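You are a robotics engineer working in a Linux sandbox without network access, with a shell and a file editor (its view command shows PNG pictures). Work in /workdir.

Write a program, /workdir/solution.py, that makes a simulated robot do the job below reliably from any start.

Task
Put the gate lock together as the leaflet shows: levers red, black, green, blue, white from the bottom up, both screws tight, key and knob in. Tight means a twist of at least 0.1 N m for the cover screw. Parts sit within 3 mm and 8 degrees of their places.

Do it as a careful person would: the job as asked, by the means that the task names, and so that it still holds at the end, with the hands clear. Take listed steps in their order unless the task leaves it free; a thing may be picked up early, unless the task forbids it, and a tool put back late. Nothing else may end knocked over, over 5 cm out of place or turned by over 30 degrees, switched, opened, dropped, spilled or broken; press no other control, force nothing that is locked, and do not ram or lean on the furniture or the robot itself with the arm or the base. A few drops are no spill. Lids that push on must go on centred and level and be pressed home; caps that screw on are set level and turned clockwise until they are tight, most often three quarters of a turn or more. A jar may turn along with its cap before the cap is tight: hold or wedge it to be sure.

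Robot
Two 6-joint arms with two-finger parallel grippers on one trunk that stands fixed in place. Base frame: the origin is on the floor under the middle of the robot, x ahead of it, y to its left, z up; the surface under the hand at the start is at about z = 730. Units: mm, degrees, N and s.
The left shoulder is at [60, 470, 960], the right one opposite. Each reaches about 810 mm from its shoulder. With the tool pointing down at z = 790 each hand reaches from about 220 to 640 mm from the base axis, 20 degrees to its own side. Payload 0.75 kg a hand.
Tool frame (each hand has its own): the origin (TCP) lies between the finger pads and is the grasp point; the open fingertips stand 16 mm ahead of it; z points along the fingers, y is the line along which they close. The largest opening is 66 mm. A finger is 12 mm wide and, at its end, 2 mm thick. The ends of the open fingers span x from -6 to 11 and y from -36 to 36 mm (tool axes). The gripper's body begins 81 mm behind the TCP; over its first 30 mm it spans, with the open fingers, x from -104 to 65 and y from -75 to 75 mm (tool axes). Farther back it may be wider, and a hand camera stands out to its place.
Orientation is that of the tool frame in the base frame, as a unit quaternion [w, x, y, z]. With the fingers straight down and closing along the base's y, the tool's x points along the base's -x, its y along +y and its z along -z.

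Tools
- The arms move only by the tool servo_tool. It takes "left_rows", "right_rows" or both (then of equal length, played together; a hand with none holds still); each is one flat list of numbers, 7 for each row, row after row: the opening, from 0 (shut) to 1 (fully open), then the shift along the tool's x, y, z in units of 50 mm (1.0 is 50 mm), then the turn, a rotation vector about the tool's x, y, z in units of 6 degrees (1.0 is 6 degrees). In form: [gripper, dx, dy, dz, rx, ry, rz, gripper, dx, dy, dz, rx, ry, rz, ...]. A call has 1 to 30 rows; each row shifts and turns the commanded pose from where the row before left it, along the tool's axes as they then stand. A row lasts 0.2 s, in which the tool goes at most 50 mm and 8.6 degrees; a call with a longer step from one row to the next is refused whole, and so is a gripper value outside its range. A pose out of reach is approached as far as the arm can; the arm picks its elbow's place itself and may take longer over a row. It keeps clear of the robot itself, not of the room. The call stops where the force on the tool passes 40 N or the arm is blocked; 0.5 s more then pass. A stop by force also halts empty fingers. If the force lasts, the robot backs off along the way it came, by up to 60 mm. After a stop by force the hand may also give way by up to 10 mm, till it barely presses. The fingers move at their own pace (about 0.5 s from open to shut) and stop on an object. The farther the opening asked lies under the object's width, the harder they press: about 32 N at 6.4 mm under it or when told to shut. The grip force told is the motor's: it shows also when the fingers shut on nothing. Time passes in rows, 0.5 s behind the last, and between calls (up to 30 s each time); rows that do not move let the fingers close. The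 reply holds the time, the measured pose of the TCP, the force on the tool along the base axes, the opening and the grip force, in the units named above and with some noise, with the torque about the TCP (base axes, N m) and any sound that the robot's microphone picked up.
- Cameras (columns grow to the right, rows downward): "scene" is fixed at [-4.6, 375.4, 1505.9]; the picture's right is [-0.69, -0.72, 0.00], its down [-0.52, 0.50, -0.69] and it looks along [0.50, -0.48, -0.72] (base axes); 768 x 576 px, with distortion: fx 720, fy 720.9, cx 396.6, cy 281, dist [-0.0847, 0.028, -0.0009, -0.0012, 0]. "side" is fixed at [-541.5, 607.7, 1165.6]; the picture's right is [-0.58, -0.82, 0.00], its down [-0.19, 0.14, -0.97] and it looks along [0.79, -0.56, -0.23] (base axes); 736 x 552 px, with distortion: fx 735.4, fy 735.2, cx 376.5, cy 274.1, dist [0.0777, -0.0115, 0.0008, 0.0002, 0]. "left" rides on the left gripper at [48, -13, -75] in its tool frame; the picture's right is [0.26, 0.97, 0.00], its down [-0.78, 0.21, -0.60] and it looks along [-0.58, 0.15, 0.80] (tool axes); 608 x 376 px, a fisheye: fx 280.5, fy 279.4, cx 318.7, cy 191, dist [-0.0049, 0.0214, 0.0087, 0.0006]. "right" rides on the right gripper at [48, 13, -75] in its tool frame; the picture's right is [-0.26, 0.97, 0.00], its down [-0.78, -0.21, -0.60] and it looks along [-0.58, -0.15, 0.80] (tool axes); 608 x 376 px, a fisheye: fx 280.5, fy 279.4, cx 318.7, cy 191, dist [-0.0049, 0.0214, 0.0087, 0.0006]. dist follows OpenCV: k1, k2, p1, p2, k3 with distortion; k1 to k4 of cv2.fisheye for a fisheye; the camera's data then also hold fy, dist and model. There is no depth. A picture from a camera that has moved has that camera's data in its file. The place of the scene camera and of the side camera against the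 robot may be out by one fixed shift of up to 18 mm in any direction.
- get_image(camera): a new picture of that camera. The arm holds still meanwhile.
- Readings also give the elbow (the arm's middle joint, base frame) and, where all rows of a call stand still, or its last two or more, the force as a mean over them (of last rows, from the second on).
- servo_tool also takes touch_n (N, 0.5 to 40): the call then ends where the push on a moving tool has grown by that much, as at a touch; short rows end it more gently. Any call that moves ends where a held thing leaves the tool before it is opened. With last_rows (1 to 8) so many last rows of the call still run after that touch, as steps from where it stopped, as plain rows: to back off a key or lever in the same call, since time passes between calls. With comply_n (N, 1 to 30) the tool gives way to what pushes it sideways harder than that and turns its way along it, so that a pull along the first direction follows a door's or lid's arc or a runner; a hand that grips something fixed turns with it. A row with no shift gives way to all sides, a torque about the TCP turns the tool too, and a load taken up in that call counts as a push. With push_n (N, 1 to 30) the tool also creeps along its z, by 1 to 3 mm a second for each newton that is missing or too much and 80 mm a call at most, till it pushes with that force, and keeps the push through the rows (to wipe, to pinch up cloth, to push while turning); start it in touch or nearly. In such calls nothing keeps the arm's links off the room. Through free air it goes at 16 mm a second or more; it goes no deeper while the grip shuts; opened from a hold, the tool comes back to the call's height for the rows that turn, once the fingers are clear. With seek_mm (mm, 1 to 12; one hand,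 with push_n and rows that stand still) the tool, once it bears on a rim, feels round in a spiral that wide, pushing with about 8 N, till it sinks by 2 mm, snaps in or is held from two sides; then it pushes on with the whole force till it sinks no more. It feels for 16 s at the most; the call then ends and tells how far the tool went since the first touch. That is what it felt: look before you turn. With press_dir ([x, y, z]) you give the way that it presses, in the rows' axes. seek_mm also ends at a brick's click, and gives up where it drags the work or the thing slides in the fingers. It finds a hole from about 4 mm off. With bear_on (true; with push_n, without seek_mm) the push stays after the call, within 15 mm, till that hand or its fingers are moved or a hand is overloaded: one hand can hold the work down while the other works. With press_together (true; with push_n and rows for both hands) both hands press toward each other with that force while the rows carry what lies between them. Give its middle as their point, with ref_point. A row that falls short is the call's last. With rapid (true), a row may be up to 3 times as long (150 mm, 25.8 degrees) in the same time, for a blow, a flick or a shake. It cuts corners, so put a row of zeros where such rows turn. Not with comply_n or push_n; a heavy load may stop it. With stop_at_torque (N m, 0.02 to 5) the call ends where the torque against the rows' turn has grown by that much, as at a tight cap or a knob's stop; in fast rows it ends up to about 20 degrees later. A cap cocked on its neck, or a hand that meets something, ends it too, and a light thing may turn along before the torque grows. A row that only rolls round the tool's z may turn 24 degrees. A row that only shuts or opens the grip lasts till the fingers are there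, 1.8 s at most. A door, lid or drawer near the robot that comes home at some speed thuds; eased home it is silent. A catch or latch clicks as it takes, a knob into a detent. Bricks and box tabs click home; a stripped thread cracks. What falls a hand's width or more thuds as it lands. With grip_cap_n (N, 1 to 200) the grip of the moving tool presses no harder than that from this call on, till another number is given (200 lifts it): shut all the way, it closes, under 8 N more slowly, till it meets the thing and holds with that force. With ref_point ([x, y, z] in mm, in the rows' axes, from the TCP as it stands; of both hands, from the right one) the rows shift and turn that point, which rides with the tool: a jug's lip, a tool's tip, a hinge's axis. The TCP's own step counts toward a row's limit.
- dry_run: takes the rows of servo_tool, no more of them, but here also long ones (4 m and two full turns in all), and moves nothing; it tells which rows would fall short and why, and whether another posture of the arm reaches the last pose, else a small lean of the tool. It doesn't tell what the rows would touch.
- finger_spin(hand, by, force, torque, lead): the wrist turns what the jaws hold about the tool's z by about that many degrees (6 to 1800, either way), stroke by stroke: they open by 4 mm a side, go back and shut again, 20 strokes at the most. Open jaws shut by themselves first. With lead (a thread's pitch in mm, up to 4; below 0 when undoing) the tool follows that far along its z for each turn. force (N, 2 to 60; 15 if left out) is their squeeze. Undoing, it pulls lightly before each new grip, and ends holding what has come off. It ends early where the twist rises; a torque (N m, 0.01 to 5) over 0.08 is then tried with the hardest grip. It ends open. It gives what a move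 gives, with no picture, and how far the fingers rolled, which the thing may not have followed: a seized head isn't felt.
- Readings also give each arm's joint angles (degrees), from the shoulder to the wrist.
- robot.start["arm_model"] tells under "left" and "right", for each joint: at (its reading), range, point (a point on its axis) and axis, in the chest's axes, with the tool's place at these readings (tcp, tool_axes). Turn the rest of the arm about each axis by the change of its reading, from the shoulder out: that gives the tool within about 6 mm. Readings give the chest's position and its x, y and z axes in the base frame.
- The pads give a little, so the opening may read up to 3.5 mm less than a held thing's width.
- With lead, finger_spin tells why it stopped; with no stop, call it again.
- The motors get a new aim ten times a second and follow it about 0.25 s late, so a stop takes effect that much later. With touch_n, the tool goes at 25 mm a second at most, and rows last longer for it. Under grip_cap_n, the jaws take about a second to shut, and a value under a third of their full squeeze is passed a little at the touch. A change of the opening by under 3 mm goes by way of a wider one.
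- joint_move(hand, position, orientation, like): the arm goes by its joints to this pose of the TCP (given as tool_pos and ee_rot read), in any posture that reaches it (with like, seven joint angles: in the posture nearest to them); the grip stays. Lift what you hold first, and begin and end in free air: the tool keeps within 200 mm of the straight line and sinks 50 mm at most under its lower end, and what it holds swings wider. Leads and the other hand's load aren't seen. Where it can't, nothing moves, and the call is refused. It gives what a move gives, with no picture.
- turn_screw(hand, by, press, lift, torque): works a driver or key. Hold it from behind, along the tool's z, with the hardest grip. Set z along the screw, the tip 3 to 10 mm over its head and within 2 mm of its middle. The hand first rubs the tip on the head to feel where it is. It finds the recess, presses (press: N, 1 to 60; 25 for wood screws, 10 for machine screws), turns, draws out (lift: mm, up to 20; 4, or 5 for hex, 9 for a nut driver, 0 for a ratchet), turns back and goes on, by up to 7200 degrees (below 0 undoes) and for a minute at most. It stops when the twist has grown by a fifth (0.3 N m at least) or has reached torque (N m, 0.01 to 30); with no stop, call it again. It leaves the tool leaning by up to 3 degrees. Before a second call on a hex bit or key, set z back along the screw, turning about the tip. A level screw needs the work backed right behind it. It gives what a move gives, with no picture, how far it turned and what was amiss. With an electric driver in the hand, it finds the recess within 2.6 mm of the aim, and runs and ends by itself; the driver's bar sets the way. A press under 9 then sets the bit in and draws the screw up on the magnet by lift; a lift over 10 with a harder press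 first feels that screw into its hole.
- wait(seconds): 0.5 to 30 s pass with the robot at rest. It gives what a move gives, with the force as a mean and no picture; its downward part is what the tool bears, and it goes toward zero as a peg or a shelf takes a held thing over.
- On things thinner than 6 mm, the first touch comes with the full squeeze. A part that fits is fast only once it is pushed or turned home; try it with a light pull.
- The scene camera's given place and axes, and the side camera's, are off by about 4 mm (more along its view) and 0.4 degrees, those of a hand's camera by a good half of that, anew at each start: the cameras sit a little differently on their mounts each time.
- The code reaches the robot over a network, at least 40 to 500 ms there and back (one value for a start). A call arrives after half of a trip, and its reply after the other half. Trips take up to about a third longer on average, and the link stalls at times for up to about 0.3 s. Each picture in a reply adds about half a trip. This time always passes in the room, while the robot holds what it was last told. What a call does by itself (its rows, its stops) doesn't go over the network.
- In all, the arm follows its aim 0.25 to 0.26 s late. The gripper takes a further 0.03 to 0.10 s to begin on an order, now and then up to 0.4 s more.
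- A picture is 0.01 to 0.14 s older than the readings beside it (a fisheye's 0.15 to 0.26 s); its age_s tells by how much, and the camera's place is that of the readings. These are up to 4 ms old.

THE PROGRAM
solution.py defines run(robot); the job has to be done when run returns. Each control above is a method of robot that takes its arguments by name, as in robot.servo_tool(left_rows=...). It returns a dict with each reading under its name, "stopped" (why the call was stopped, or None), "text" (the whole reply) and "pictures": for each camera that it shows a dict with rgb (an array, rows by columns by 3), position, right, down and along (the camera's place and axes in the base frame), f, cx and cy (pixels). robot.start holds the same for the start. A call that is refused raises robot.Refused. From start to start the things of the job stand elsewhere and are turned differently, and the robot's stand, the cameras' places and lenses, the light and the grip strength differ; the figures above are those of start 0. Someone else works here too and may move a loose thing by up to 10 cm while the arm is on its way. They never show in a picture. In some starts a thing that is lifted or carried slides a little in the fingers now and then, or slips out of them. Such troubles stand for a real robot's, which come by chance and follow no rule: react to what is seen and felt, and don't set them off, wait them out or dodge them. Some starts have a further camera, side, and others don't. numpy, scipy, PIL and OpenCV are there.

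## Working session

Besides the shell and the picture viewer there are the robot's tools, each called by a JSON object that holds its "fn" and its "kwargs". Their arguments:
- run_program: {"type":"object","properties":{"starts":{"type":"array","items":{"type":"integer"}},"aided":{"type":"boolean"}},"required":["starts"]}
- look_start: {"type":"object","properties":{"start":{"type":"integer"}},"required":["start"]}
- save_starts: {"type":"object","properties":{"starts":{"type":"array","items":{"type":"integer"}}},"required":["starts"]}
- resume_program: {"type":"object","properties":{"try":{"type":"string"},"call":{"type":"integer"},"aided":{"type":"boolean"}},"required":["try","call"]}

Start 0 reads:
time: 0.0
left_tool_pos: [421.2, 230.5, 977.2]
left_ee_rot: [-0.007, 0.001, 1.0, 0.004]
left_force: [-0.2, 0.1, -0.5]
left_wrist_torque: [0.01, 0.04, 0.0]
left_width: 66.0
left_finger_force: 0.1
left_joint angles: [33.5, 16.4, 0.0, 84.0, 0.1, 80.6, 33.3]
left_elbow: [176.5, 389.8, 1227.2]
right_tool_pos: [336.2, -105.8, 976.7]
right_ee_rot: [-0.005, -0.002, 1.0, -0.006]
right_force: [-0.6, 0.0, -0.8]
right_wrist_torque: [0.0, -0.04, -0.02]
right_width: 66.4
right_finger_force: 0.0
right_joint angles: [52.8, 21.0, 0.0, 77.1, 0.0, 82.8, 52.5]
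right_elbow: [155.8, -341.3, 1219.1]
chest position: [0.1, 0.0, 959.9]
chest axes: [[1.0, 0.0, 0.0], [0.0, 1.0, 0.0], [0.0, 0.0, 1.0]]
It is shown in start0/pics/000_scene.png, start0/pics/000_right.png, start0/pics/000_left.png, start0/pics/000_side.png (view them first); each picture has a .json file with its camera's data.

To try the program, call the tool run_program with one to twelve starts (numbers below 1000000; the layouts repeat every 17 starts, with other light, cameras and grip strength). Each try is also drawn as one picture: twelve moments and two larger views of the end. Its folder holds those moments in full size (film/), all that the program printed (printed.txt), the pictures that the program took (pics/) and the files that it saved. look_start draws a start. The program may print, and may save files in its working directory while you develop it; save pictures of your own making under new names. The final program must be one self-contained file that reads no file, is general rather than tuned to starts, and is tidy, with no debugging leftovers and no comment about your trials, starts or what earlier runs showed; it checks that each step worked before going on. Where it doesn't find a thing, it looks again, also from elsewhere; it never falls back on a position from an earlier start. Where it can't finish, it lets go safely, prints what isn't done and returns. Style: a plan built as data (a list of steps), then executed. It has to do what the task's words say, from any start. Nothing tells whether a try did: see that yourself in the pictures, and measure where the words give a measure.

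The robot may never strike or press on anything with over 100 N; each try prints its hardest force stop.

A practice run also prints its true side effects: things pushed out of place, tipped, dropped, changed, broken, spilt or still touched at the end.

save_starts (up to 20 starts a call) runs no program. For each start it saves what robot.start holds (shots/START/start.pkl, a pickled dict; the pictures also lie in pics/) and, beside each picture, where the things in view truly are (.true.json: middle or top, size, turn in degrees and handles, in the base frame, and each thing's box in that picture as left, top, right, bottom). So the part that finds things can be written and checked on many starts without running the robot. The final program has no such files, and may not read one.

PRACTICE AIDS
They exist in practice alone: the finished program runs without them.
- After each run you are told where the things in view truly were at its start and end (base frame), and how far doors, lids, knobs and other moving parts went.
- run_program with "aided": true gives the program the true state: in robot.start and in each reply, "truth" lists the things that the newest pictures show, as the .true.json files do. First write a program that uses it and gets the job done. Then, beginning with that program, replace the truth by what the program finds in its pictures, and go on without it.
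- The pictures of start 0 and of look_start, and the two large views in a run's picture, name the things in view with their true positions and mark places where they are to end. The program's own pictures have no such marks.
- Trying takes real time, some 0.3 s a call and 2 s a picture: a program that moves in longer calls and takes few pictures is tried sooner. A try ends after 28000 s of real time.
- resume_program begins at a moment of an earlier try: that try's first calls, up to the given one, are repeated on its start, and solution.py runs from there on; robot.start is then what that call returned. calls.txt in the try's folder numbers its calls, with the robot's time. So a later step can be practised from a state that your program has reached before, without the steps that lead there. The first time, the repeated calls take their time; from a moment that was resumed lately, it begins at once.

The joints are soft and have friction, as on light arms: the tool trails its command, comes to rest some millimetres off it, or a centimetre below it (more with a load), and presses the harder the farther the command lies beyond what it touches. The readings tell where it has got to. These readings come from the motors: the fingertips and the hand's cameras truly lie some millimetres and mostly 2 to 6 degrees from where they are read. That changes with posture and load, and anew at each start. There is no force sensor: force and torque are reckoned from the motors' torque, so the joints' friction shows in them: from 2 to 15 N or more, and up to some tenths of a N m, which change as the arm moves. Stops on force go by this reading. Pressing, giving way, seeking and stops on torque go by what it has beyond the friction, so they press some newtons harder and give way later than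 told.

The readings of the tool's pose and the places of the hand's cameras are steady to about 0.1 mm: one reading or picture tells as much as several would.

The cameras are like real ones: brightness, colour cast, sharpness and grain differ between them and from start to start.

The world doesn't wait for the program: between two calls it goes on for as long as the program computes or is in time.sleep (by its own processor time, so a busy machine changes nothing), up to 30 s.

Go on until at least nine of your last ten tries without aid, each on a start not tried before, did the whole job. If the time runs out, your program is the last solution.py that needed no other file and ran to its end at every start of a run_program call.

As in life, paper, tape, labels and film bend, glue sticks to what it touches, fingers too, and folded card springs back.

```bash
cd /workdir; ls -laR . | head -50; cat start0/pics/*.json; nproc; free -g; python3 -V; pip list 2>/dev/null
```

```text
.:
total 16
drwxr-xr-x  4 agent agent 4096 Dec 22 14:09 .
drwxr-xr-x 22 root  root  4096 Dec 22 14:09 ..
drwxr-xr-x  2 agent agent 4096 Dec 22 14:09 pics
drwxr-xr-x  3 agent agent 4096 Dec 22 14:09 start0

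./pics:
total 8
drwxr-xr-x 2 agent agent 4096 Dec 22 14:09 .
drwxr-xr-x 4 agent agent 4096 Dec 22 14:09 ..

./start0:
total 12
drwxr-xr-x 3 agent agent 4096 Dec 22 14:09 .
drwxr-xr-x 4 agent agent 4096 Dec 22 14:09 ..
drwxr-xr-x 2 agent agent 4096 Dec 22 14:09 pics

./start0/pics:
total 1736
drwxr-xr-x 2 agent agent   4096 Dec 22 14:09 .
drwxr-xr-x 3 agent agent   4096 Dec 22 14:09 ..
-rw-r--r-- 1 agent agent    272 Jan  1  1970 000_left.json
-rw-r--r-- 1 agent agent 316308 Jan  1  1970 000_left.png
-rw-r--r-- 1 agent agent    271 Jan  1  1970 000_right.json
-rw-r--r-- 1 agent agent 321652 Jan  1  1970 000_right.png
-rw-r--r-- 1 agent agent    273 Jan  1  1970 000_scene.json
-rw-r--r-- 1 agent agent 610019 Jan  1  1970 000_scene.png
-rw-r--r-- 1 agent agent    273 Jan  1  1970 000_side.json
-rw-r--r-- 1 agent agent 497237 Jan  1  1970 000_side.png
{"position": [374.4, 217.6, 1052.4], "right": [-0.2541, 0.9671, 0.0122], "down": [0.7839, 0.1986, 0.5882], "along": [0.5664, 0.1591, -0.8087], "f": 280.5, "cx": 318.7, "cy": 191.0, "fy": 279.4, "dist": [-0.0049, 0.0214, 0.0087, 0.0006], "model": "fisheye", "age_s": 0.205}{"position": [289.6, -92.9, 1051.6], "right": [0.2516, 0.9677, -0.0142], "down": [0.782, -0.1946, 0.5922], "along": [0.5703, -0.16, -0.8057], "f": 280.5, "cx": 318.7, "cy": 191.0, "fy": 279.4, "dist": [-0.0049, 0.0214, 0.0087, 0.0006], "model": "fisheye", "age_s": 0.202}{"position": [-4.6, 375.4, 1505.9], "right": [-0.6905, -0.7233, 0.0], "down": [-0.5208, 0.4972, -0.6939], "along": [0.5019, -0.4792, -0.72], "f": 720.0, "cx": 396.6, "cy": 281.0, "fy": 720.9, "dist": [-0.0847, 0.028, -0.0009, -0.0012, 0], "model": "radial", "age_s": 0.085}{"position": [-541.5, 607.7, 1165.6], "right": [-0.5762, -0.8173, 0.0], "down": [-0.192, 0.1353, -0.972], "along": [0.7944, -0.5601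, -0.2349], "f": 735.4, "cx": 376.5, "cy": 274.1, "fy": 735.2, "dist": [0.0777, -0.0115, 0.0008, 0.0002, 0], "model": "radial", "age_s": 0.05}2
               total        used        free      shared  buff/cache   available
Mem:               3           0           3           0           0           3
Swap:              0           0           0
Python 3.13.15
```

View /workdir/start0/pics/000_scene.png

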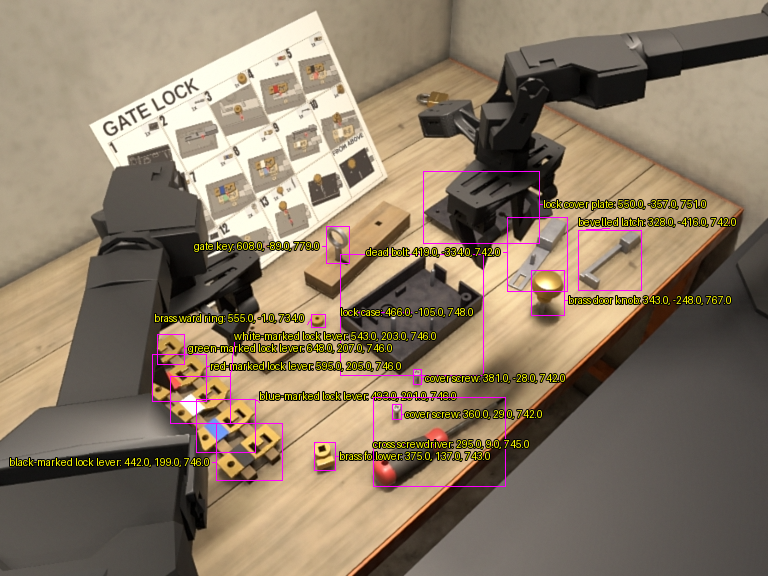

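View /workdir/start0/pics/000_right.png

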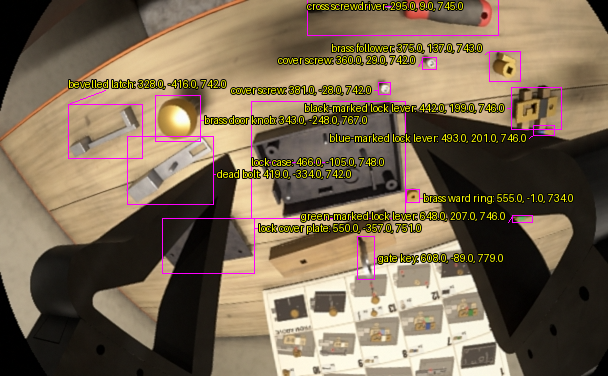

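View /workdir/start0/pics/000_left.png

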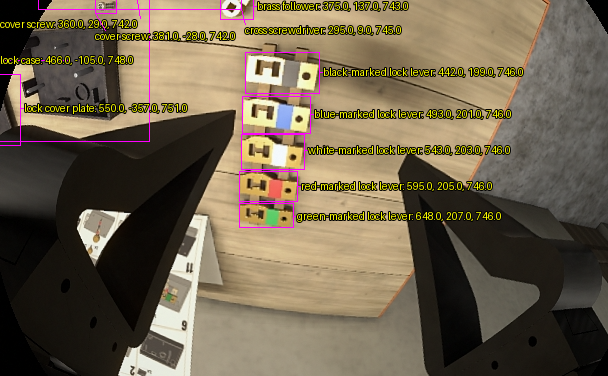

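View /workdir/start0/pics/000_side.png

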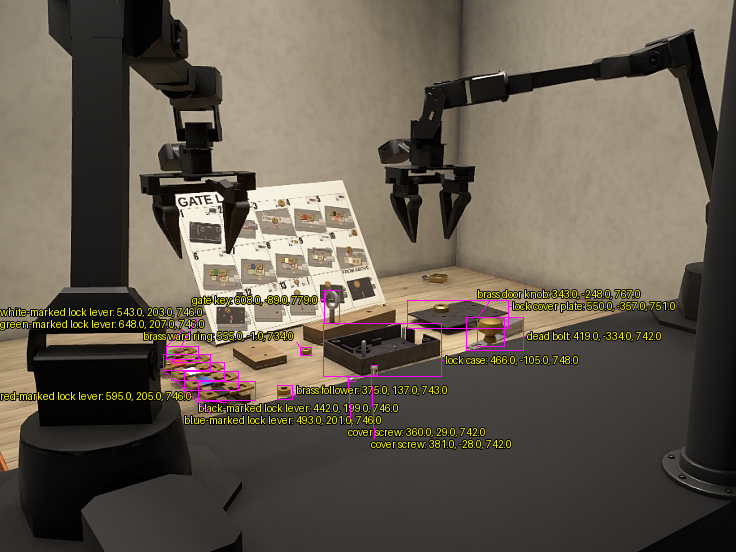

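{"fn": "save_starts", "kwargs": {"starts": [0,1,2,3,4,5,6,7,8,9,10,11,12,13,14,15,16]}}

```text
shots/0: start.pkl, pics/000_scene.true.json, pics/000_right.true.json, pics/000_left.true.json, pics/000_side.true.json
shots/1: start.pkl, pics/000_scene.true.json, pics/000_right.true.json, pics/000_left.true.json, pics/000_side.true.json
shots/2: start.pkl, pics/000_scene.true.json, pics/000_right.true.json, pics/000_left.true.json, pics/000_side.true.json
shots/3: start.pkl, pics/000_scene.true.json, pics/000_right.true.json, pics/000_left.true.json, pics/000_side.true.json
shots/4: start.pkl, pics/000_scene.true.json, pics/000_right.true.json, pics/000_left.true.json, pics/000_side.true.json
shots/5: start.pkl, pics/000_scene.true.json, pics/000_right.true.json, pics/000_left.true.json, pics/000_side.true.json
shots/6: start.pkl, pics/000_scene.true.json, pics/000_right.true.json, pics/000_left.true.json, pics/000_side.true.json
shots/7: start.pkl, pics/000_scene.true.json, pics/000_right.true.json, pics/000_left.true.json, pics/000_side.true.json
shots/8: start.pkl, pics/000_scene.true.json, pics/000_right.true.json, pics/000_left.true.json, pics/000_side.true.json
shots/9: start.pkl, pics/000_scene.true.json, pics/000_right.true.json, pics/000_left.true.json, pics/000_side.true.json
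shots/10: start.pkl, pics/000_scene.true.json, pics/000_right.true.json, pics/000_left.true.json, pics/000_side.true.json
shots/11: start.pkl, pics/000_scene.true.json, pics/000_right.true.json, pics/000_left.true.json, pics/000_side.true.json
shots/12: start.pkl, pics/000_scene.true.json, pics/000_right.true.json, pics/000_left.true.json, pics/000_side.true.json
shots/13: start.pkl, pics/000_scene.true.json, pics/000_right.true.json, pics/000_left.true.json, pics/000_side.true.json
shots/14: start.pkl, pics/000_scene.true.json, pics/000_right.true.json, pics/000_left.true.json, pics/000_side.true.json
shots/15: start.pkl, pics/000_scene.true.json, pics/000_right.true.json, pics/000_left.true.json, pics/000_side.true.json
shots/16: start.pkl, pics/000_scene.true.json, pics/000_right.true.json, pics/000_left.true.json, pics/000_side.true.json
```

```bash
cd /workdir; ls shots/0 shots/0/*; cat shots/0/pics/*scene*.true.json; python3 -c "
import pickle,numpy as np
d=pickle.load(open('shots/0/start.pkl','rb'))
for k,v in d.items():
    if k!='pictures': print(k,':',v)
print({k:[(a,type(b)) for a,b in v.items()] for k,v in d['pictures'].items()})
import scipy,cv2,PIL
print(np.__version__,scipy.__version__,cv2.__version__,PIL.__version__)
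"
```

```text
shots/0/start.pkl

shots/0:
pics
start.pkl

shots/0/pics:
000_left.json
000_left.png
000_left.true.json
000_right.json
000_right.png
000_right.true.json
000_scene.json
000_scene.png
000_scene.true.json
000_side.json
000_side.png
000_side.true.json
{"time_s": 0.0, "things": [{"name": "lock case", "centre": [466.0, -105.0, 748.0], "size": [170.0, 120.0, 37.0], "yaw": -89.0, "tilt": 0, "foot_top_z": [730.0, 767.0], "box": [340, 254, 483, 375]}, {"name": "dead bolt", "centre": [419.0, -334.0, 742.0], "size": [156.0, 26.0, 25.0], "yaw": -77.0, "tilt": 0, "foot_top_z": [730.0, 755.0], "box": [507, 217, 567, 291]}, {"name": "brass ward ring", "centre": [555.0, -1.0, 734.0], "size": [19.0, 19.0, 9.0], "yaw": 26.0, "tilt": 0, "foot_top_z": [730.0, 739.0], "box": [311, 314, 325, 327]}, {"name": "red-marked lock lever", "centre": [595.0, 205.0, 746.0], "size": [77.0, 36.0, 4.0], "yaw": -88.0, "tilt": 0, "foot_top_z": [744.0, 748.0], "box": [152, 354, 206, 401]}, {"name": "black-marked lock lever", "centre": [442.0, 199.0, 746.0], "size": [77.0, 32.0, 4.0], "yaw": -88.0, "tilt": 0, "foot_top_z": [744.0, 748.0], "box": [216, 423, 282, 480]}, {"name": "green-marked lock lever", "centre": [648.0, 207.0, 746.0], "size": [77.0, 34.0, 4.0], "yaw": -88.0, "tilt": 0, "foot_top_z": [744.0, 748.0], "box": [157, 334, 184, 364]}, {"name": "blue-marked lock lever", "centre": [493.0, 201.0, 746.0], "size": [77.0, 33.0, 4.0], "yaw": -88.0, "tilt": 0, "foot_top_z": [744.0, 748.0], "box": [196, 399, 255, 452]}, {"name": "white-marked lock lever", "centre": [543.0, 203.0, 746.0], "size": [77.0, 38.0, 4.0], "yaw": -88.0, "tilt": 0, "foot_top_z": [744.0, 748.0], "box": [170, 376, 230, 423]}, {"name": "bevelled latch", "centre": [328.0, -416.0, 742.0], "size": [144.0, 32.0, 24.0], "yaw":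 -91.0, "tilt": 0, "foot_top_z": [730.0, 754.0], "box": [578, 230, 641, 290]}, {"name": "brass follower", "centre": [375.0, 137.0, 743.0], "size": [27.0, 22.0, 25.0], "yaw": -24.0, "tilt": 0, "foot_top_z": [730.0, 755.0], "box": [314, 442, 335, 470]}, {"name": "lock cover plate", "centre": [550.0, -357.0, 751.0], "size": [170.0, 120.0, 15.0], "yaw": -88.0, "tilt": 0, "foot_top_z": [744.0, 759.0], "box": [423, 171, 539, 243]}, {"name": "gate key", "centre": [608.0, -89.0, 779.0], "size": [10.0, 36.0, 86.0], "yaw": -80.0, "tilt": 0, "foot_top_z": [736.0, 822.0], "box": [326, 226, 349, 263]}, {"name": "brass door knob", "centre": [343.0, -248.0, 767.0], "size": [46.0, 46.0, 75.0], "yaw": 119.0, "tilt": 0, "foot_top_z": [730.0, 805.0], "box": [531, 270, 564, 315]}, {"name": "cover screw", "centre": [360.0, 29.0, 742.0], "size": [11.0, 11.0, 24.0], "yaw": 164.0, "tilt": 0, "foot_top_z": [730.0, 754.0], "box": [392, 404, 401, 419]}, {"name": "cover screw", "centre": [381.0, -28.0, 742.0], "size": [11.0, 11.0, 24.0], "yaw": -37.0, "tilt": 0, "foot_top_z": [730.0, 754.0], "box": [413, 369, 421, 384]}, {"name": "cross screwdriver", "centre": [295.0, 9.0, 745.0], "size": [204.0, 34.0, 31.0], "yaw": -98.0, "tilt": 0, "foot_top_z": [730.0, 761.0], "handles": [[302.0, 65.0, 745.0]], "box": [373, 397, 505, 486]}]}stopped : None
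text : time: 0.0
left_tool_pos: [421.2, 230.5, 977.2]
left_ee_rot: [-0.007, 0.001, 1.0, 0.004]
left_force: [-0.2, 0.1, -0.5]
left_wrist_torque: [0.01, 0.04, 0.0]
left_width: 66.0
left_finger_force: 0.1
left_joint angles: [33.5, 16.4, 0.0, 84.0, 0.1, 80.6, 33.3]
left_elbow: [176.5, 389.8, 1227.2]
right_tool_pos: [336.2, -105.8, 976.7]
right_ee_rot: [-0.005, -0.002, 1.0, -0.006]
right_force: [-0.6, 0.0, -0.8]
right_wrist_torque: [0.0, -0.04, -0.02]
right_width: 66.4
right_finger_force: 0.0
right_joint angles: [52.8, 21.0, 0.0, 77.1, 0.0, 82.8, 52.5]
right_elbow: [155.8, -341.3, 1219.1]
chest position: [0.1, 0.0, 959.9]
chest axes: [[1.0, 0.0, 0.0], [0.0, 1.0, 0.0], [0.0, 0.0, 1.0]]
time : 0.0
left_tool_pos : [421.2, 230.5, 977.2]
left_ee_rot : [-0.007, 0.001, 1.0, 0.004]
left_force : [-0.2, 0.1, -0.5]
left_wrist_torque : [0.01, 0.04, 0.0]
left_width : 66.0
left_finger_force : 0.1
left_joint angles : [33.5, 16.4, 0.0, 84.0, 0.1, 80.6, 33.3]
left_elbow : [176.5, 389.8, 1227.2]
right_tool_pos : [336.2, -105.8, 976.7]
right_ee_rot : [-0.005, -0.002, 1.0, -0.006]
right_force : [-0.6, 0.0, -0.8]
right_wrist_torque : [0.0, -0.04, -0.02]
right_width : 66.4
right_finger_force : 0.0
right_joint angles : [52.8, 21.0, 0.0, 77.1, 0.0, 82.8, 52.5]
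right_elbow : [155.8, -341.3, 1219.1]
chest position : [0.1, 0.0, 959.9]
chest axes : [[1.0, 0.0, 0.0], [0.0, 1.0, 0.0], [0.0, 0.0, 1.0]]
arm_model : {'left': {'at': [33.5, 16.36, 0.0, 84.01, 0.05, 80.6, 33.31], 'range': [[-175.0, 175.0], [-104.0, 70.0], [0.0, 0.0], [2.0, 178.0], [-175.0, 175.0], [-105.0, 126.0], [-175.0, 175.0]], 'point': [[60.0, 470.0, -48.0], [60.0, 470.0, 0.0], [60.0, 470.0, 0.0], [178.1, 391.8, 271.1], [342.2, 283.2, 235.1], [424.2, 228.9, 217.1], [422.7, 229.8, 112.3]], 'axis': [[0.0, 0.0, -1.0], [0.552, 0.8339, 0.0], [0.0, 0.0, 0.0], [0.552, 0.8339, 0.0], [-0.8202, 0.5429, 0.1801], [0.5518, 0.834, -0.0009], [0.0147, -0.0086, 0.9999]], 'slides': [False, False, False, False, False, False, False], 'tcp': [421.3, 230.7, 17.3], 'tool_axes': [[-0.9999, 0.0022, 0.0139], [0.0024, 1.0, 0.0086], [-0.0139, 0.0086, -0.9999]]}, 'right': {'at': [52.81, 21.01, 0.0, 77.13, 0.04, 82.79, 52.54], 'range': [[-175.0, 175.0], [-104.0, 70.0], [0.0, 0.0], [2.0, 178.0], [-175.0, 175.0], [-105.0, 126.0], [-175.0, 175.0]], 'point': [[60.0, -470.0, -48.0], [60.0, -470.0, 0.0], [60.0, -470.0, 0.0], [158.6, -340.0, 258.7], [278.3, -182.3, 230.4], [338.1, -103.4, 216.2], [337.0, -104.8, 111.5]], 'axis': [[0.0, 0.0, 1.0], [-0.7966, 0.6044, 0.0], [0.0, 0.0, 0.0], [-0.7966, 0.6044, 0.0], [0.5984, 0.7886, -0.1416], [-0.7966, 0.6045, 0.0007], [-0.0104, -0.0125, -0.9999]], 'slides': [False, False, False, False, False, False, False], 'tcp': [336.1, -105.9, 16.5], 'tool_axes': [[-0.9999, -0.0037, 0.0096], [-0.0038, 0.9999, -0.0125], [-0.0096, -0.0125, -0.9999]]}}
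{'scene': [('position', <class 'numpy.ndarray'>), ('right', <class 'numpy.ndarray'>), ('down', <class 'numpy.ndarray'>), ('along', <class 'numpy.ndarray'>), ('f', <class 'float'>), ('cx', <class 'float'>), ('cy', <class 'float'>), ('fy', <class 'float'>), ('dist', <class 'numpy.ndarray'>), ('model', <class 'str'>), ('age_s', <class 'float'>), ('rgb', <class 'numpy.ndarray'>)], 'right': [('position', <class 'numpy.ndarray'>), ('right', <class 'numpy.ndarray'>), ('down', <class 'numpy.ndarray'>), ('along', <class 'numpy.ndarray'>), ('f', <class 'float'>), ('cx', <class 'float'>), ('cy', <class 'float'>), ('fy', <class 'float'>), ('dist', <class 'numpy.ndarray'>), ('model', <class 'str'>), ('age_s', <class 'float'>), ('rgb', <class 'numpy.ndarray'>)], 'left': [('position', <class 'numpy.ndarray'>), ('right', <class 'numpy.ndarray'>), ('down', <class 'numpy.ndarray'>), ('along', <class 'numpy.ndarray'>), ('f', <class 'float'>), ('cx', <class 'float'>), ('cy', <class 'float'>), ('fy', <class 'float'>), ('dist', <class 'numpy.ndarray'>), ('model', <class 'str'>), ('age_s', <class 'float'>), ('rgb', <class 'numpy.ndarray'>)], 'side': [('position', <class 'numpy.ndarray'>), ('right', <class 'numpy.ndarray'>), ('down', <class 'numpy.ndarray'>), ('along', <class 'numpy.ndarray'>), ('f', <class 'float'>), ('cx', <class 'float'>), ('cy', <class 'float'>), ('fy', <class 'float'>), ('dist', <class 'numpy.ndarray'>), ('model', <class 'str'>), ('age_s', <class 'float'>), ('rgb', <class 'numpy.ndarray'>)]}
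2.3.5 1.16.1 4.12.0 12.3.0
```

```bash
cd /workdir; python3 -c "
import json,glob,pickle
for s in range(17):
    T={}
    for f in glob.glob(f'shots/{s}/pics/*.true.json'):
        for t in json.load(open(f))['things']:
            T[(t['name'],tuple(t['centre']))]=t
    d=pickle.load(open(f'shots/{s}/start.pkl','rb'))
    sh={'lock case':'case','dead bolt':'bolt','brass ward ring':'ring','bevelled latch':'latch','brass follower':'fol','lock cover plate':'cov','gate key':'key','brass door knob':'knob','cover screw':'scr','cross screwdriver':'drv'}
    print(s,list(d['pictures'].keys())[3:],d['left_tool_pos'],d['right_tool_pos'],' '.join(f\"{sh.get(k[0],k[0][:3])}({k[1][0]:.0f},{k[1][1]:.0f},{k[1][2]:.0f};{t['yaw']:.0f})\" for k,t in sorted(T.items())))
"
python3 -c "
from PIL import Image
im=Image.new('RGB',(1536,1152))
for i,s in enumerate([0,1,2,3]):
    im.paste(Image.open(f'shots/{s}/pics/000_scene.png'),((i%2)*768,(i//2)*576))
im.save('m1.png')
"
```

```text
0 ['side'] [421.2, 230.5, 977.2] [336.2, -105.8, 976.7] latch(328,-416,742;-91) bla(442,199,746;-88) blu(493,201,746;-88) knob(343,-248,767;119) fol(375,137,743;-24) ring(555,-1,734;26) scr(360,29,742;164) scr(381,-28,742;-37) drv(295,9,745;-98) bolt(419,-334,742;-77) key(608,-89,779;-80) gre(648,207,746;-88) case(466,-105,748;-89) cov(550,-357,751;-88) red(595,205,746;-88) whi(543,203,746;-88)
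1 ['side'] [352.3, 224.9, 1014.9] [344.7, -71.2, 998.8] latch(275,-320,742;64) bla(293,190,746;-90) blu(345,190,746;-90) knob(556,-80,767;178) fol(427,281,743;91) ring(570,152,734;164) scr(254,125,742;-74) scr(269,35,742;-116) drv(250,-108,745;-95) bolt(362,-250,742;89) key(527,-33,779;-92) gre(500,190,746;-90) case(408,-64,748;-86) cov(516,-306,751;-88) red(447,190,746;-90) whi(394,190,746;-90)
2 ['side'] [336.1, 108.6, 1040.4] [377.6, -177.0, 1008.4] latch(331,-428,742;-70) bla(345,51,746;-92) blu(396,49,746;-92) knob(469,-94,767;91) fol(580,161,743;154) ring(482,-25,734;95) scr(300,173,742;-153) scr(652,-315,742;-19) drv(319,-235,745;-99) bolt(414,-476,742;-87) key(575,-180,779;-90) gre(552,43,746;-92) case(452,-247,748;-85) cov(541,-464,751;89) red(499,45,746;-92) whi(446,47,746;-92)
3 ['side'] [347.7, 59.3, 1037.4] [311.4, -167.1, 1050.3] latch(354,-597,742;-59) bla(291,53,746;-90) blu(342,52,746;-90) knob(407,-40,767;-120) fol(332,-46,743;-52) ring(238,-42,734;29) scr(413,160,742;104) scr(573,-349,742;10) bolt(296,-389,742;11) key(532,-175,779;-79) gre(497,51,746;-90) lev(393,52,737;-90) case(397,-217,748;-100) cov(496,-501,750;85) red(445,51,746;-90) whi(392,52,746;-90)
4 ['side'] [473.3, 358.4, 1013.6] [284.6, -44.2, 1060.3] latch(366,-352,742;124) bla(292,221,746;-91) blu(343,220,746;-91) knob(615,-136,767;-107) fol(493,140,743;26) ring(556,271,734;-39) scr(362,123,742;-18) scr(543,324,742;-88) bolt(363,-167,742;177) key(593,30,779;-84) gre(498,218,746;-91) lev(393,220,737;-91) case(442,-16,748;-85) cov(515,-363,747;-90) red(445,219,746;-91) whi(393,219,746;-91)
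5 ['side'] [400.0, 226.3, 985.2] [388.2, -151.2, 972.0] latch(290,-295,742;93) bla(300,231,746;-94) blu(351,227,746;-94) knob(563,-194,767;98) fol(306,52,743;164) ring(330,95,734;-159) scr(343,15,742;-11) scr(475,150,742;-96) bolt(377,-349,742;-81) key(526,-65,779;-93) gre(506,216,746;-94) lev(402,224,737;-94) case(397,-132,748;-86) cov(499,-398,751;77) red(453,220,746;-94) whi(401,224,746;-94)
6 ['side'] [384.4, 160.9, 983.2] [338.6, -100.5, 1026.0] latch(328,-350,742;-99) bla(295,181,746;-84) blu(346,187,746;-84) knob(412,88,767;17) fol(368,-236,743;102) ring(675,113,734;58) scr(370,294,742;-76) scr(428,273,742;-77) bolt(433,-320,742;-83) key(595,-46,779;-95) gre(500,204,746;-84) lev(396,193,737;-84) case(429,-81,748;-100) cov(563,-294,750;2) red(448,199,746;-84) whi(396,193,746;-84)
7 ['side'] [356.1, 216.9, 1005.9] [331.2, -120.9, 993.2] latch(327,-279,742;81) bla(418,183,746;-82) blu(469,190,746;-82) knob(435,55,767;-3) fol(323,86,743;124) ring(443,285,734;-120) scr(450,117,742;-71) scr(532,-220,742;122) drv(287,-65,745;-89) bolt(465,-305,742;-92) key(598,-34,779;-84) gre(622,213,746;-82) case(444,-97,748;-81) cov(568,-395,751;91) red(570,205,746;-82) whi(518,197,746;-82)
8 ['side'] [321.2, 146.2, 1002.2] [366.6, -199.3, 1034.5] latch(380,-513,742;-127) bla(373,142,746;-93) blu(424,140,746;-93) knob(679,-223,767;97) fol(431,242,743;155) ring(580,218,734;-85) scr(541,0,742;-170) scr(553,64,742;141) bolt(381,-304,742;-88) key(605,-81,779;-92) gre(579,132,746;-93) lev(474,138,737;-93) case(488,-158,748;-87) cov(610,-402,751;-88) red(526,135,746;-93) whi(474,137,746;-93)
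9 ['side'] [336.8, 103.6, 976.7] [359.6, -211.1, 964.7] latch(318,-466,742;60) bla(315,121,746;-88) blu(366,123,746;-88) knob(302,-353,767;-82) fol(488,43,743;-121) ring(384,-322,734;-68) scr(529,-281,742;44) scr(635,47,742;81) drv(314,-137,745;-94) bolt(416,-450,742;-90) key(601,-146,779;-99) gre(521,129,746;-88) case(416,-205,748;-90) cov(553,-431,751;-63) red(468,127,746;-88) whi(416,125,746;-88)
10 ['side'] [277.0, 81.2, 1050.5] [309.9, -169.5, 1054.2] latch(294,-323,742;-68) bla(380,151,746;-75) blu(430,165,746;-75) knob(540,-188,767;38) fol(335,34,743;115) ring(416,14,734;-25) scr(443,69,742;-129) scr(590,-30,742;118) drv(273,-92,745;-82) bolt(386,-346,742;-85) key(500,-120,779;-86) gre(579,206,746;-75) case(386,-141,748;-94) cov(520,-389,751;-88) red(529,192,746;-75) whi(478,178,746;-75)
11 ['side'] [262.4, 121.2, 1067.4] [332.4, -117.0, 1049.4] latch(320,-434,742;87) bla(257,169,746;-99) blu(307,161,746;-99) knob(569,-201,767;17) fol(388,263,743;175) ring(457,-275,734;-85) scr(253,-62,742;5) scr(570,148,742;-61) drv(306,-95,745;-82) bolt(375,-352,742;-88) key(525,-80,779;-90) gre(461,136,746;-99) case(415,-106,748;-88) cov(472,-359,751;-92) red(409,145,746;-99) whi(357,153,746;-99)
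12 ['side'] [358.2, 214.4, 1011.1] [324.0, -139.1, 990.2] latch(325,-284,742;-73) bla(451,216,746;-99) blu(502,208,746;-99) knob(580,-164,773;-82) fol(434,91,743;-92) ring(436,30,734;-51) scr(382,11,742;-70) scr(646,-127,742;-3) drv(326,-38,745;-93) bolt(404,-308,742;-83) key(567,-65,779;-82) gre(655,183,746;-99) case(439,-98,748;-90) cov(559,-363,751;97) red(603,192,746;-99) whi(551,200,746;-99)
13 ['side'] [307.6, 174.5, 1057.2] [321.3, -144.8, 1036.7] latch(283,-248,742;-95) bla(301,231,746;-96) blu(352,226,746;-96) knob(575,-130,773;-90) fol(431,135,743;-118) ring(634,-55,734;-170) scr(510,-3,742;-110) scr(610,185,742;-149) drv(305,-27,745;-96) bolt(445,-352,742;-95) key(575,-30,779;-90) gre(507,211,746;-96) case(445,-129,748;-70) cov(579,-383,749;-99) red(454,216,746;-96) whi(402,221,746;-96)
14 ['side'] [276.5, 83.0, 1064.4] [361.8, -207.6, 1009.6] latch(334,-357,742;-78) bla(357,198,746;-92) blu(408,196,746;-92) knob(577,-164,768;169) fol(342,-251,743;-109) ring(299,134,734;-60) scr(431,74,742;-55) scr(639,139,742;105) drv(311,-45,745;-94) bolt(426,-296,742;96) key(550,-90,779;-93) gre(563,190,746;-92) case(414,-61,748;-90) cov(556,-350,751;-81) red(510,192,746;-92) whi(458,194,746;-92)
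15 ['side'] [364.6, 203.3, 1040.2] [279.8, -68.3, 1060.4] latch(327,-336,742;64) bla(329,270,746;-109) blu(378,254,746;-109) knob(419,83,767;156) fol(352,75,743;19) ring(705,175,734;-93) scr(543,-178,742;62) scr(660,243,742;-158) bolt(424,-315,742;-89) key(605,-25,779;-86) gre(525,205,746;-109) lev(426,239,737;-109) case(443,-107,748;-77) cov(540,-367,750;80) red(475,222,746;-109) whi(425,238,746;-109)
16 ['side'] [341.0, 89.2, 995.1] [312.1, -165.6, 1049.0] latch(332,-465,742;-108) bla(359,82,746;-86) blu(410,85,746;-86) knob(454,-61,767;-13) fol(491,173,743;-137) ring(350,-308,734;36) scr(349,-130,742;-121) scr(614,-334,742;-134) bolt(428,-450,742;-105) key(600,-133,779;-91) gre(565,95,746;-86) lev(460,89,737;-86) case(445,-230,748;-91) cov(572,-514,747;1) red(512,92,746;-86) whi(460,89,746;-86)
```

View /workdir/m1.png

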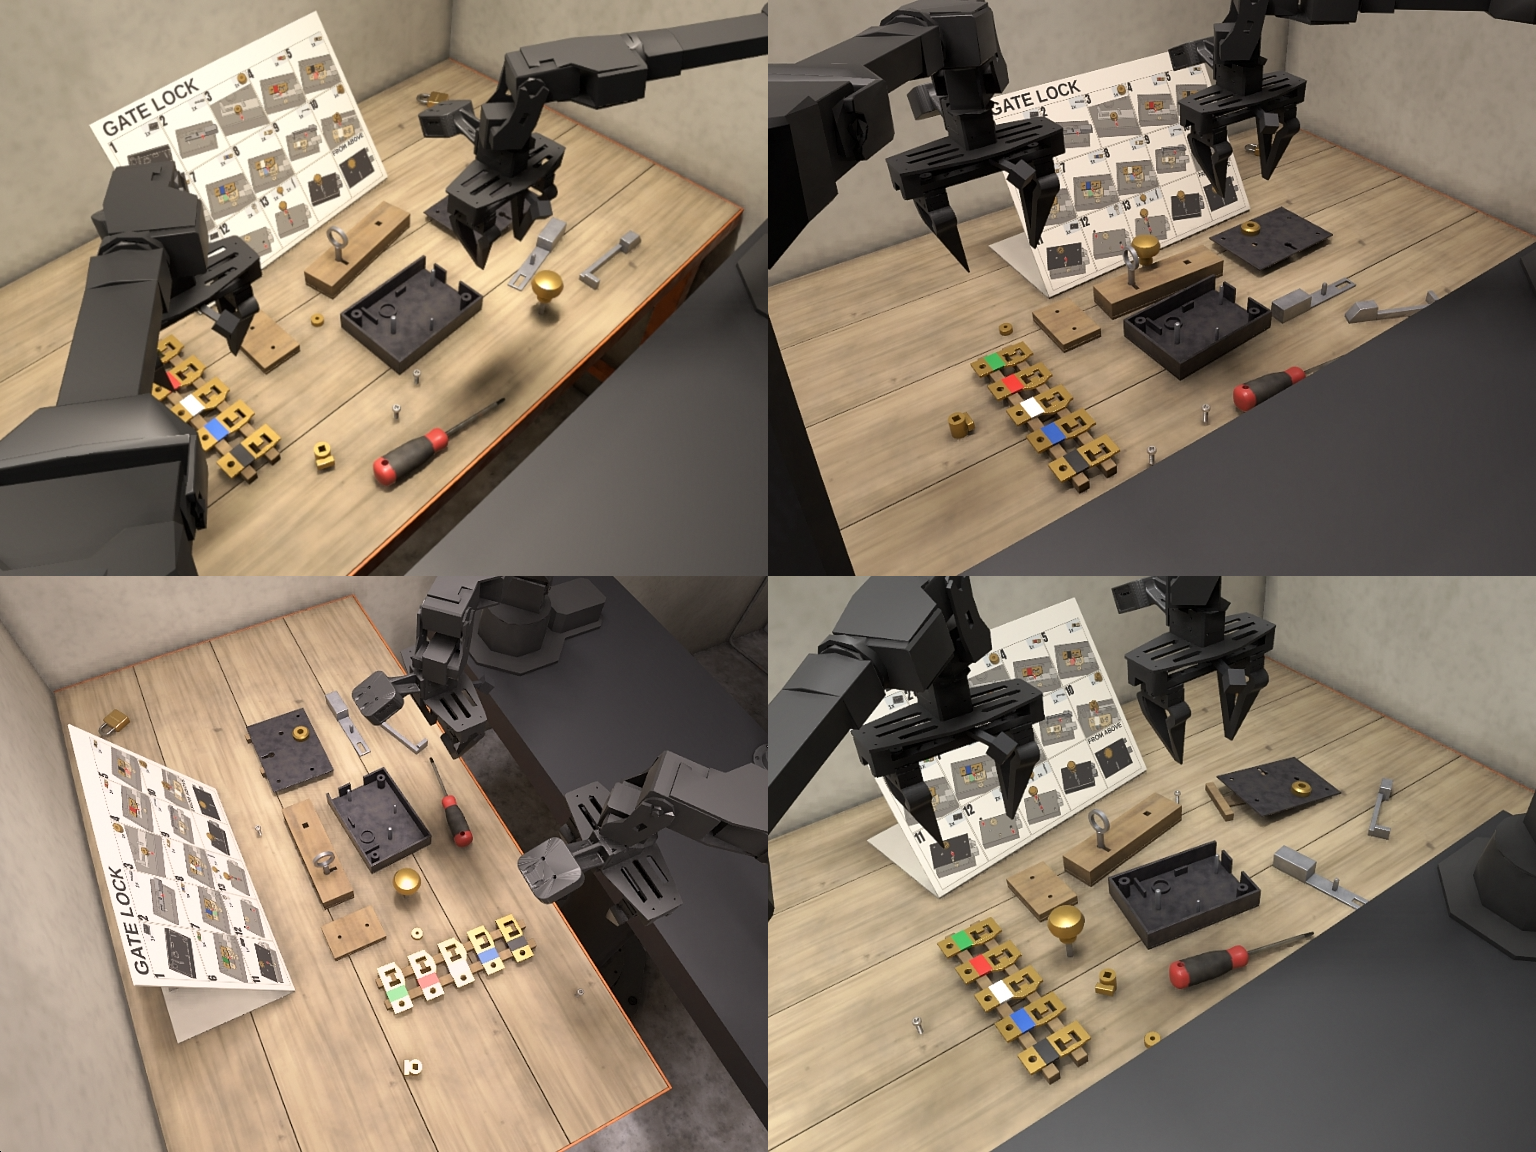

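```bash
cd /workdir; python3 -c "
from PIL import Image
im=Image.new('RGB',(2048,1152))
for i,s in enumerate(range(4,16)):
    im.paste(Image.open(f'shots/{s}/pics/000_scene.png').resize((512,384),Image.LANCZOS),((i%4)*512,(i//4)*384))
im.save('m1.png')
import pickle
for s in range(17):
    d=pickle.load(open(f'shots/{s}/start.pkl','rb'))
    p=d['pictures']
    print(s,[(k,p[k]['position'].round().tolist(),p[k]['f'],p[k]['rgb'].shape[:2]) for k in ['scene','side']],p['left']['f'],p['left']['cx'],p['left']['cy'],p['left']['rgb'].shape,d['chest position'],d['arm_model']['left']['point'][1])
"
```

```text
0 [('scene', [-5.0, 375.0, 1506.0], 720.0, (576, 768)), ('side', [-542.0, 608.0, 1166.0], 735.4, (552, 736))] 280.5 318.7 191.0 (376, 608, 3) [0.1, 0.0, 959.9] [60.0, 470.0, 0.0]
1 [('scene', [-197.0, 450.0, 1360.0], 720.0, (576, 768)), ('side', [275.0, 776.0, 1170.0], 735.4, (552, 736))] 280.5 318.7 191.0 (376, 608, 3) [0.3, -0.0, 960.1] [60.0, 470.0, 0.0]
2 [('scene', [648.0, 263.0, 1614.0], 579.6, (576, 768)), ('side', [140.0, 565.0, 1232.0], 595.9, (552, 736))] 280.5 318.7 191.0 (376, 608, 3) [0.0, 0.1, 960.0] [60.0, 470.0, 0.0]
3 [('scene', [-157.0, 243.0, 1408.0], 720.0, (576, 768)), ('side', [624.0, 886.0, 1305.0], 735.4, (552, 736))] 280.5 318.7 191.0 (376, 608, 3) [0.1, -0.0, 960.1] [60.0, 470.0, 0.0]
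4 [('scene', [768.0, 605.0, 1403.0], 621.6, (576, 768)), ('side', [60.0, 772.0, 1055.0], 735.4, (552, 736))] 280.5 318.7 191.0 (376, 608, 3) [0.2, 0.0, 960.0] [60.0, 470.0, 0.0]
5 [('scene', [31.0, 357.0, 1607.0], 614.4, (576, 768)), ('side', [415.0, 1094.0, 1231.0], 735.4, (552, 736))] 280.5 318.7 191.0 (376, 608, 3) [-0.0, -0.1, 960.0] [60.0, 470.0, 0.0]
6 [('scene', [725.0, 315.0, 1595.0], 581.9, (576, 768)), ('side', [110.0, 689.0, 1187.0], 647.6, (552, 736))] 280.5 318.7 191.0 (376, 608, 3) [0.1, 0.1, 960.0] [60.0, 470.0, 0.0]
7 [('scene', [-210.0, 419.0, 1405.0], 720.0, (576, 768)), ('side', [680.0, 1116.0, 1162.0], 735.4, (552, 736))] 280.5 318.7 191.0 (376, 608, 3) [0.1, -0.1, 960.0] [60.0, 470.0, 0.0]
8 [('scene', [344.0, 453.0, 1628.0], 627.2, (576, 768)), ('side', [198.0, 1044.0, 1327.0], 735.4, (552, 736))] 280.5 318.7 191.0 (376, 608, 3) [0.1, -0.1, 960.0] [60.0, 470.0, 0.0]
9 [('scene', [181.0, 565.0, 1862.0], 720.0, (576, 768)), ('side', [302.0, 633.0, 1224.0], 624.6, (552, 736))] 280.5 318.7 191.0 (376, 608, 3) [0.1, 0.2, 960.1] [60.0, 470.0, 0.0]
10 [('scene', [752.0, 731.0, 1716.0], 720.0, (576, 768)), ('side', [207.0, 674.0, 1263.0], 696.3, (552, 736))] 280.5 318.7 191.0 (376, 608, 3) [0.0, 0.0, 960.2] [60.0, 470.0, 0.0]
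11 [('scene', [623.0, 555.0, 1927.0], 720.0, (576, 768)), ('side', [121.0, 697.0, 1209.0], 677.5, (552, 736))] 280.5 318.7 191.0 (376, 608, 3) [-0.1, -0.0, 959.9] [60.0, 470.0, 0.0]
12 [('scene', [671.0, 806.0, 1680.0], 720.0, (576, 768)), ('side', [130.0, 679.0, 1086.0], 735.4, (552, 736))] 280.5 318.7 191.0 (376, 608, 3) [0.2, -0.1, 960.0] [60.0, 470.0, 0.0]
13 [('scene', [-201.0, 408.0, 1346.0], 690.1, (576, 768)), ('side', [444.0, 781.0, 1089.0], 651.6, (552, 736))] 280.5 318.7 191.0 (376, 608, 3) [0.1, -0.1, 960.0] [60.0, 470.0, 0.0]
14 [('scene', [139.0, 548.0, 1448.0], 668.5, (576, 768)), ('side', [-111.0, 1326.0, 1516.0], 735.4, (552, 736))] 280.5 318.7 191.0 (376, 608, 3) [-0.0, 0.1, 960.0] [60.0, 470.0, 0.0]
15 [('scene', [812.0, 562.0, 1386.0], 592.7, (576, 768)), ('side', [-122.0, 933.0, 1405.0], 735.4, (552, 736))] 280.5 318.7 191.0 (376, 608, 3) [-0.1, -0.1, 960.0] [60.0, 470.0, 0.0]
16 [('scene', [691.0, 606.0, 1838.0], 720.0, (576, 768)), ('side', [321.0, 690.0, 1053.0], 735.4, (552, 736))] 280.5 318.7 191.0 (376, 608, 3) [-0.1, 0.0, 960.0] [60.0, 470.0, 0.0]
```

View /workdir/m1.png

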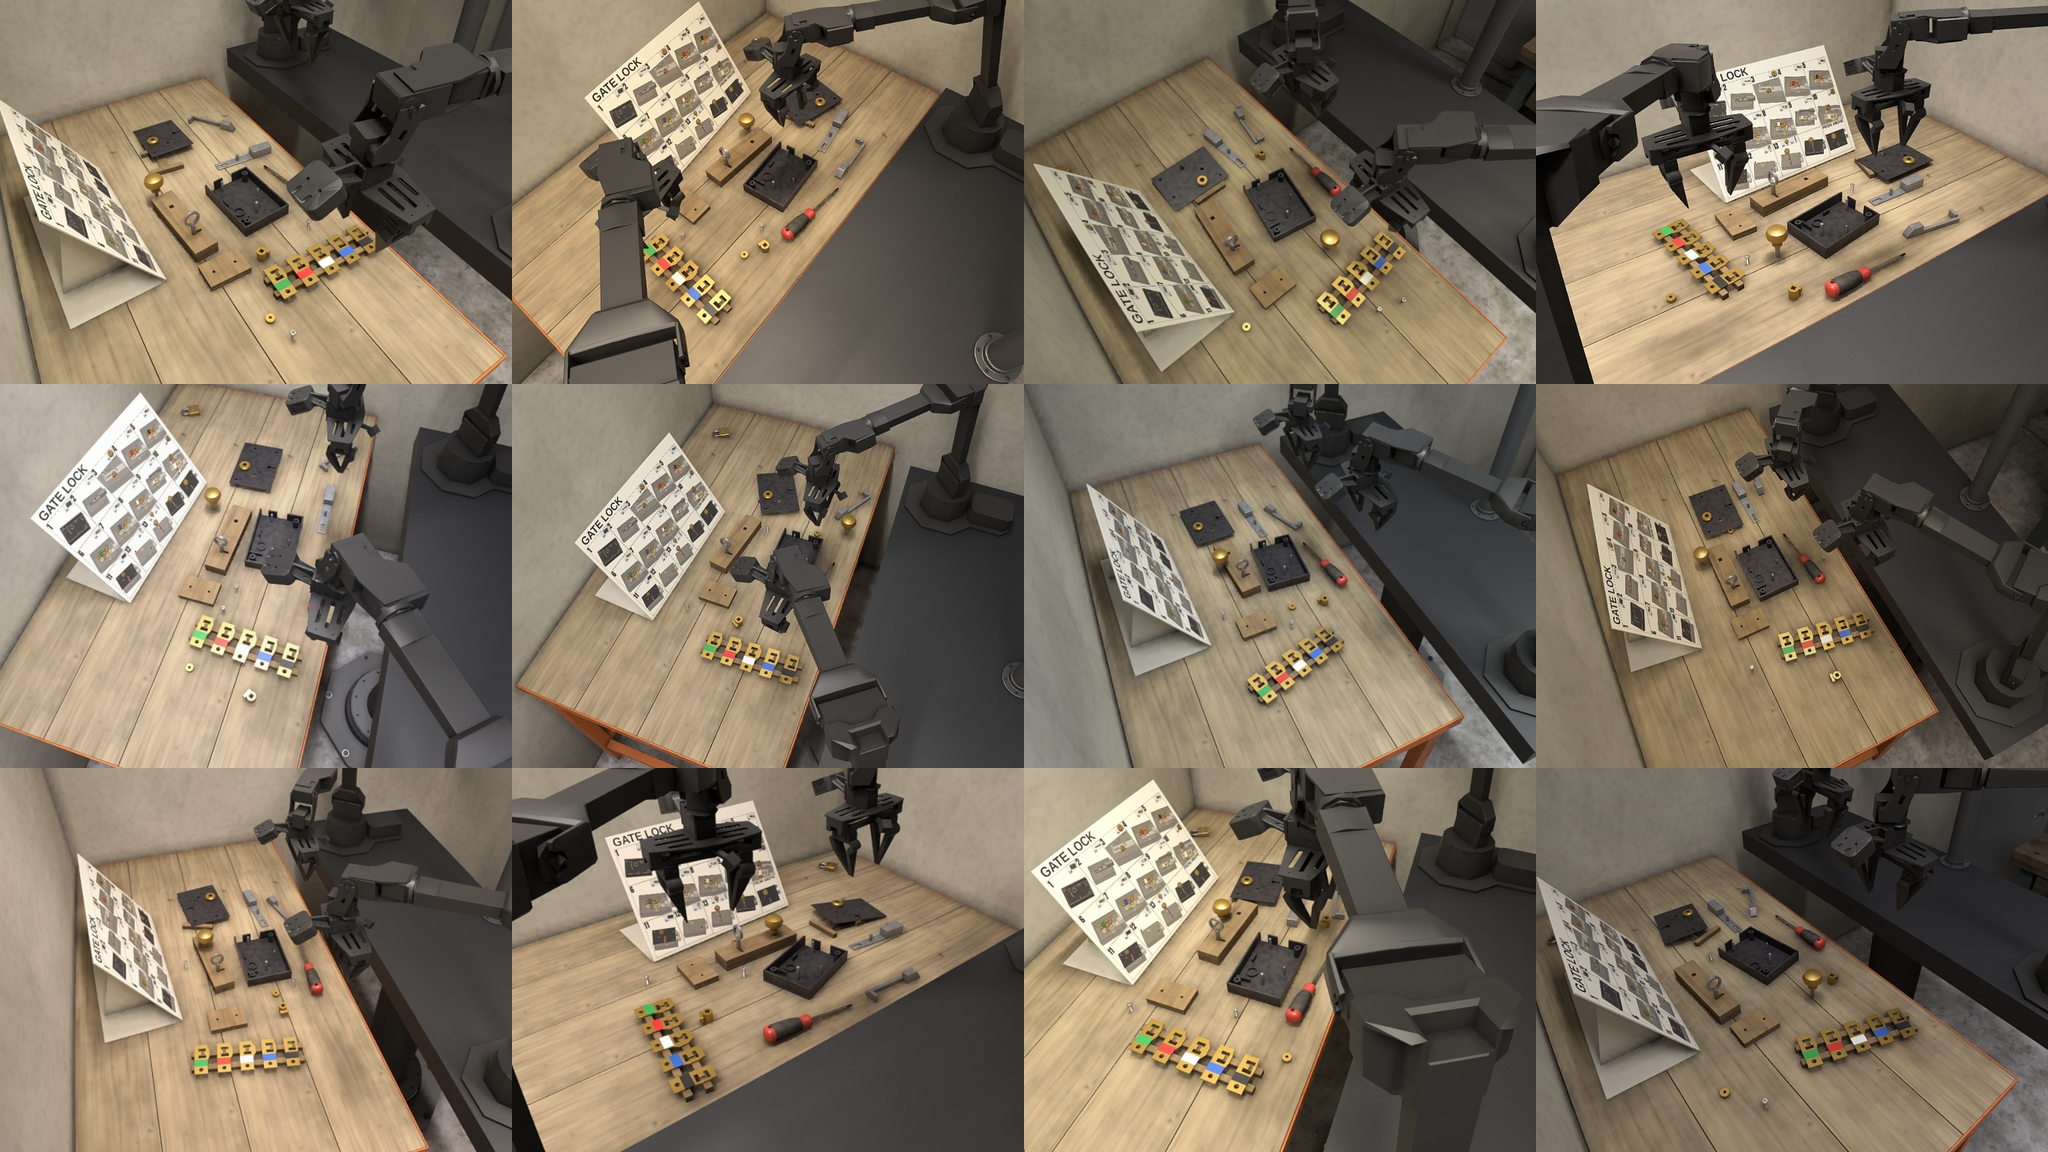

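```bash
mkdir -p /workdir/dev; cd /workdir; cat > dev/cam.py <<'EOF'
import numpy as np, cv2, json
from PIL import Image
class Cam:
    def __init__(s,d):
        s.p=np.array(d['position'],float)
        R=np.array([d['right'],d['down'],d['along']],float).T
        u,_,vt=np.linalg.svd(R); s.R=u@vt
        s.f=d['f']; s.fy=d.get('fy',s.f); s.cx=d['cx']; s.cy=d['cy']; s.k=np.array(d['dist'],float); s.fish=d['model']=='fisheye'
        s.rgb=d.get('rgb')
    def px(s,c):
        c=np.asarray(c,float)
        x,y,z=c[...,0],c[...,1],c[...,2]; k=s.k
        if s.fish:
            r=np.hypot(x,y)+1e-9; t=np.arctan2(r,z); t2=t*t
            g=t*(1+t2*(k[0]+t2*(k[1]+t2*(k[2]+t2*k[3]))))/r
            u,v=x*g,y*g
        else:
            a,b=x/z,y/z; r2=a*a+b*b; g=1+r2*(k[0]+r2*(k[1]+r2*k[4]))
            u=a*g+2*k[2]*a*b+k[3]*(r2+2*a*a); v=b*g+k[2]*(r2+2*b*b)+2*k[3]*a*b
        return np.stack([u*s.f+s.cx,v*s.fy+s.cy],-1)
    def proj(s,P): return s.px((np.asarray(P,float)-s.p)@s.R)
    def cray(s,uv):
        uv=np.asarray(uv,float); u=(uv[...,0]-s.cx)/s.f; v=(uv[...,1]-s.cy)/s.fy; k=s.k
        if s.fish:
            r=np.hypot(u,v)+1e-9; t=r.copy()
            for _ in range(12):
                t2=t*t; t=t-(t*(1+t2*(k[0]+t2*(k[1]+t2*(k[2]+t2*k[3]))))-r)/(1+t2*(3*k[0]+t2*(5*k[1]+t2*(7*k[2]+9*t2*k[3]))))
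            return np.stack([u/r*np.sin(t),v/r*np.sin(t),np.cos(t)],-1)
        a,b=u,v
        for _ in range(12):
            r2=a*a+b*b; g=1+r2*(k[0]+r2*(k[1]+r2*k[4]))
            a,b=(u-2*k[2]*a*b-k[3]*(r2+2*a*a))/g,(v-k[2]*(r2+2*b*b)-2*k[3]*a*b)/g
        d=np.stack([a,b,np.ones_like(a)],-1); return d/np.linalg.norm(d,axis=-1,keepdims=True)
    def ray(s,uv): return s.cray(uv)@s.R.T
    def onz(s,uv,z):
        d=s.ray(uv); return s.p+d*((z-s.p[2])/d[...,2])[...,None]
def load(path):
    d=json.load(open(path+'.json')); d['rgb']=np.array(Image.open(path+'.png').convert('RGB')); return Cam(d)
def tri(obs):
    A=np.zeros((3,3));b=np.zeros(3)
    for c,uv in obs:
        d=c.ray(uv);M=np.eye(3)-np.outer(d,d);A+=M;b+=M@c.p
    return np.linalg.solve(A,b)
EOF
cd dev; python3 -c "
from cam import *
a=load('../shots/0/pics/000_scene');b=load('../shots/0/pics/000_side')
print(tri([(a,(317,12)),(b,(341,180))]), tri([(a,(387,178)),(b,(386,304))]), tri([(a,(90,123)),(b,(172,194))]))
"
```

```text
[ 887.48452859 -299.47899683  978.8145473 ] [ 741.92715949 -318.69852551  713.4103965 ] [843.00597534 115.76044631 981.99857853]
```

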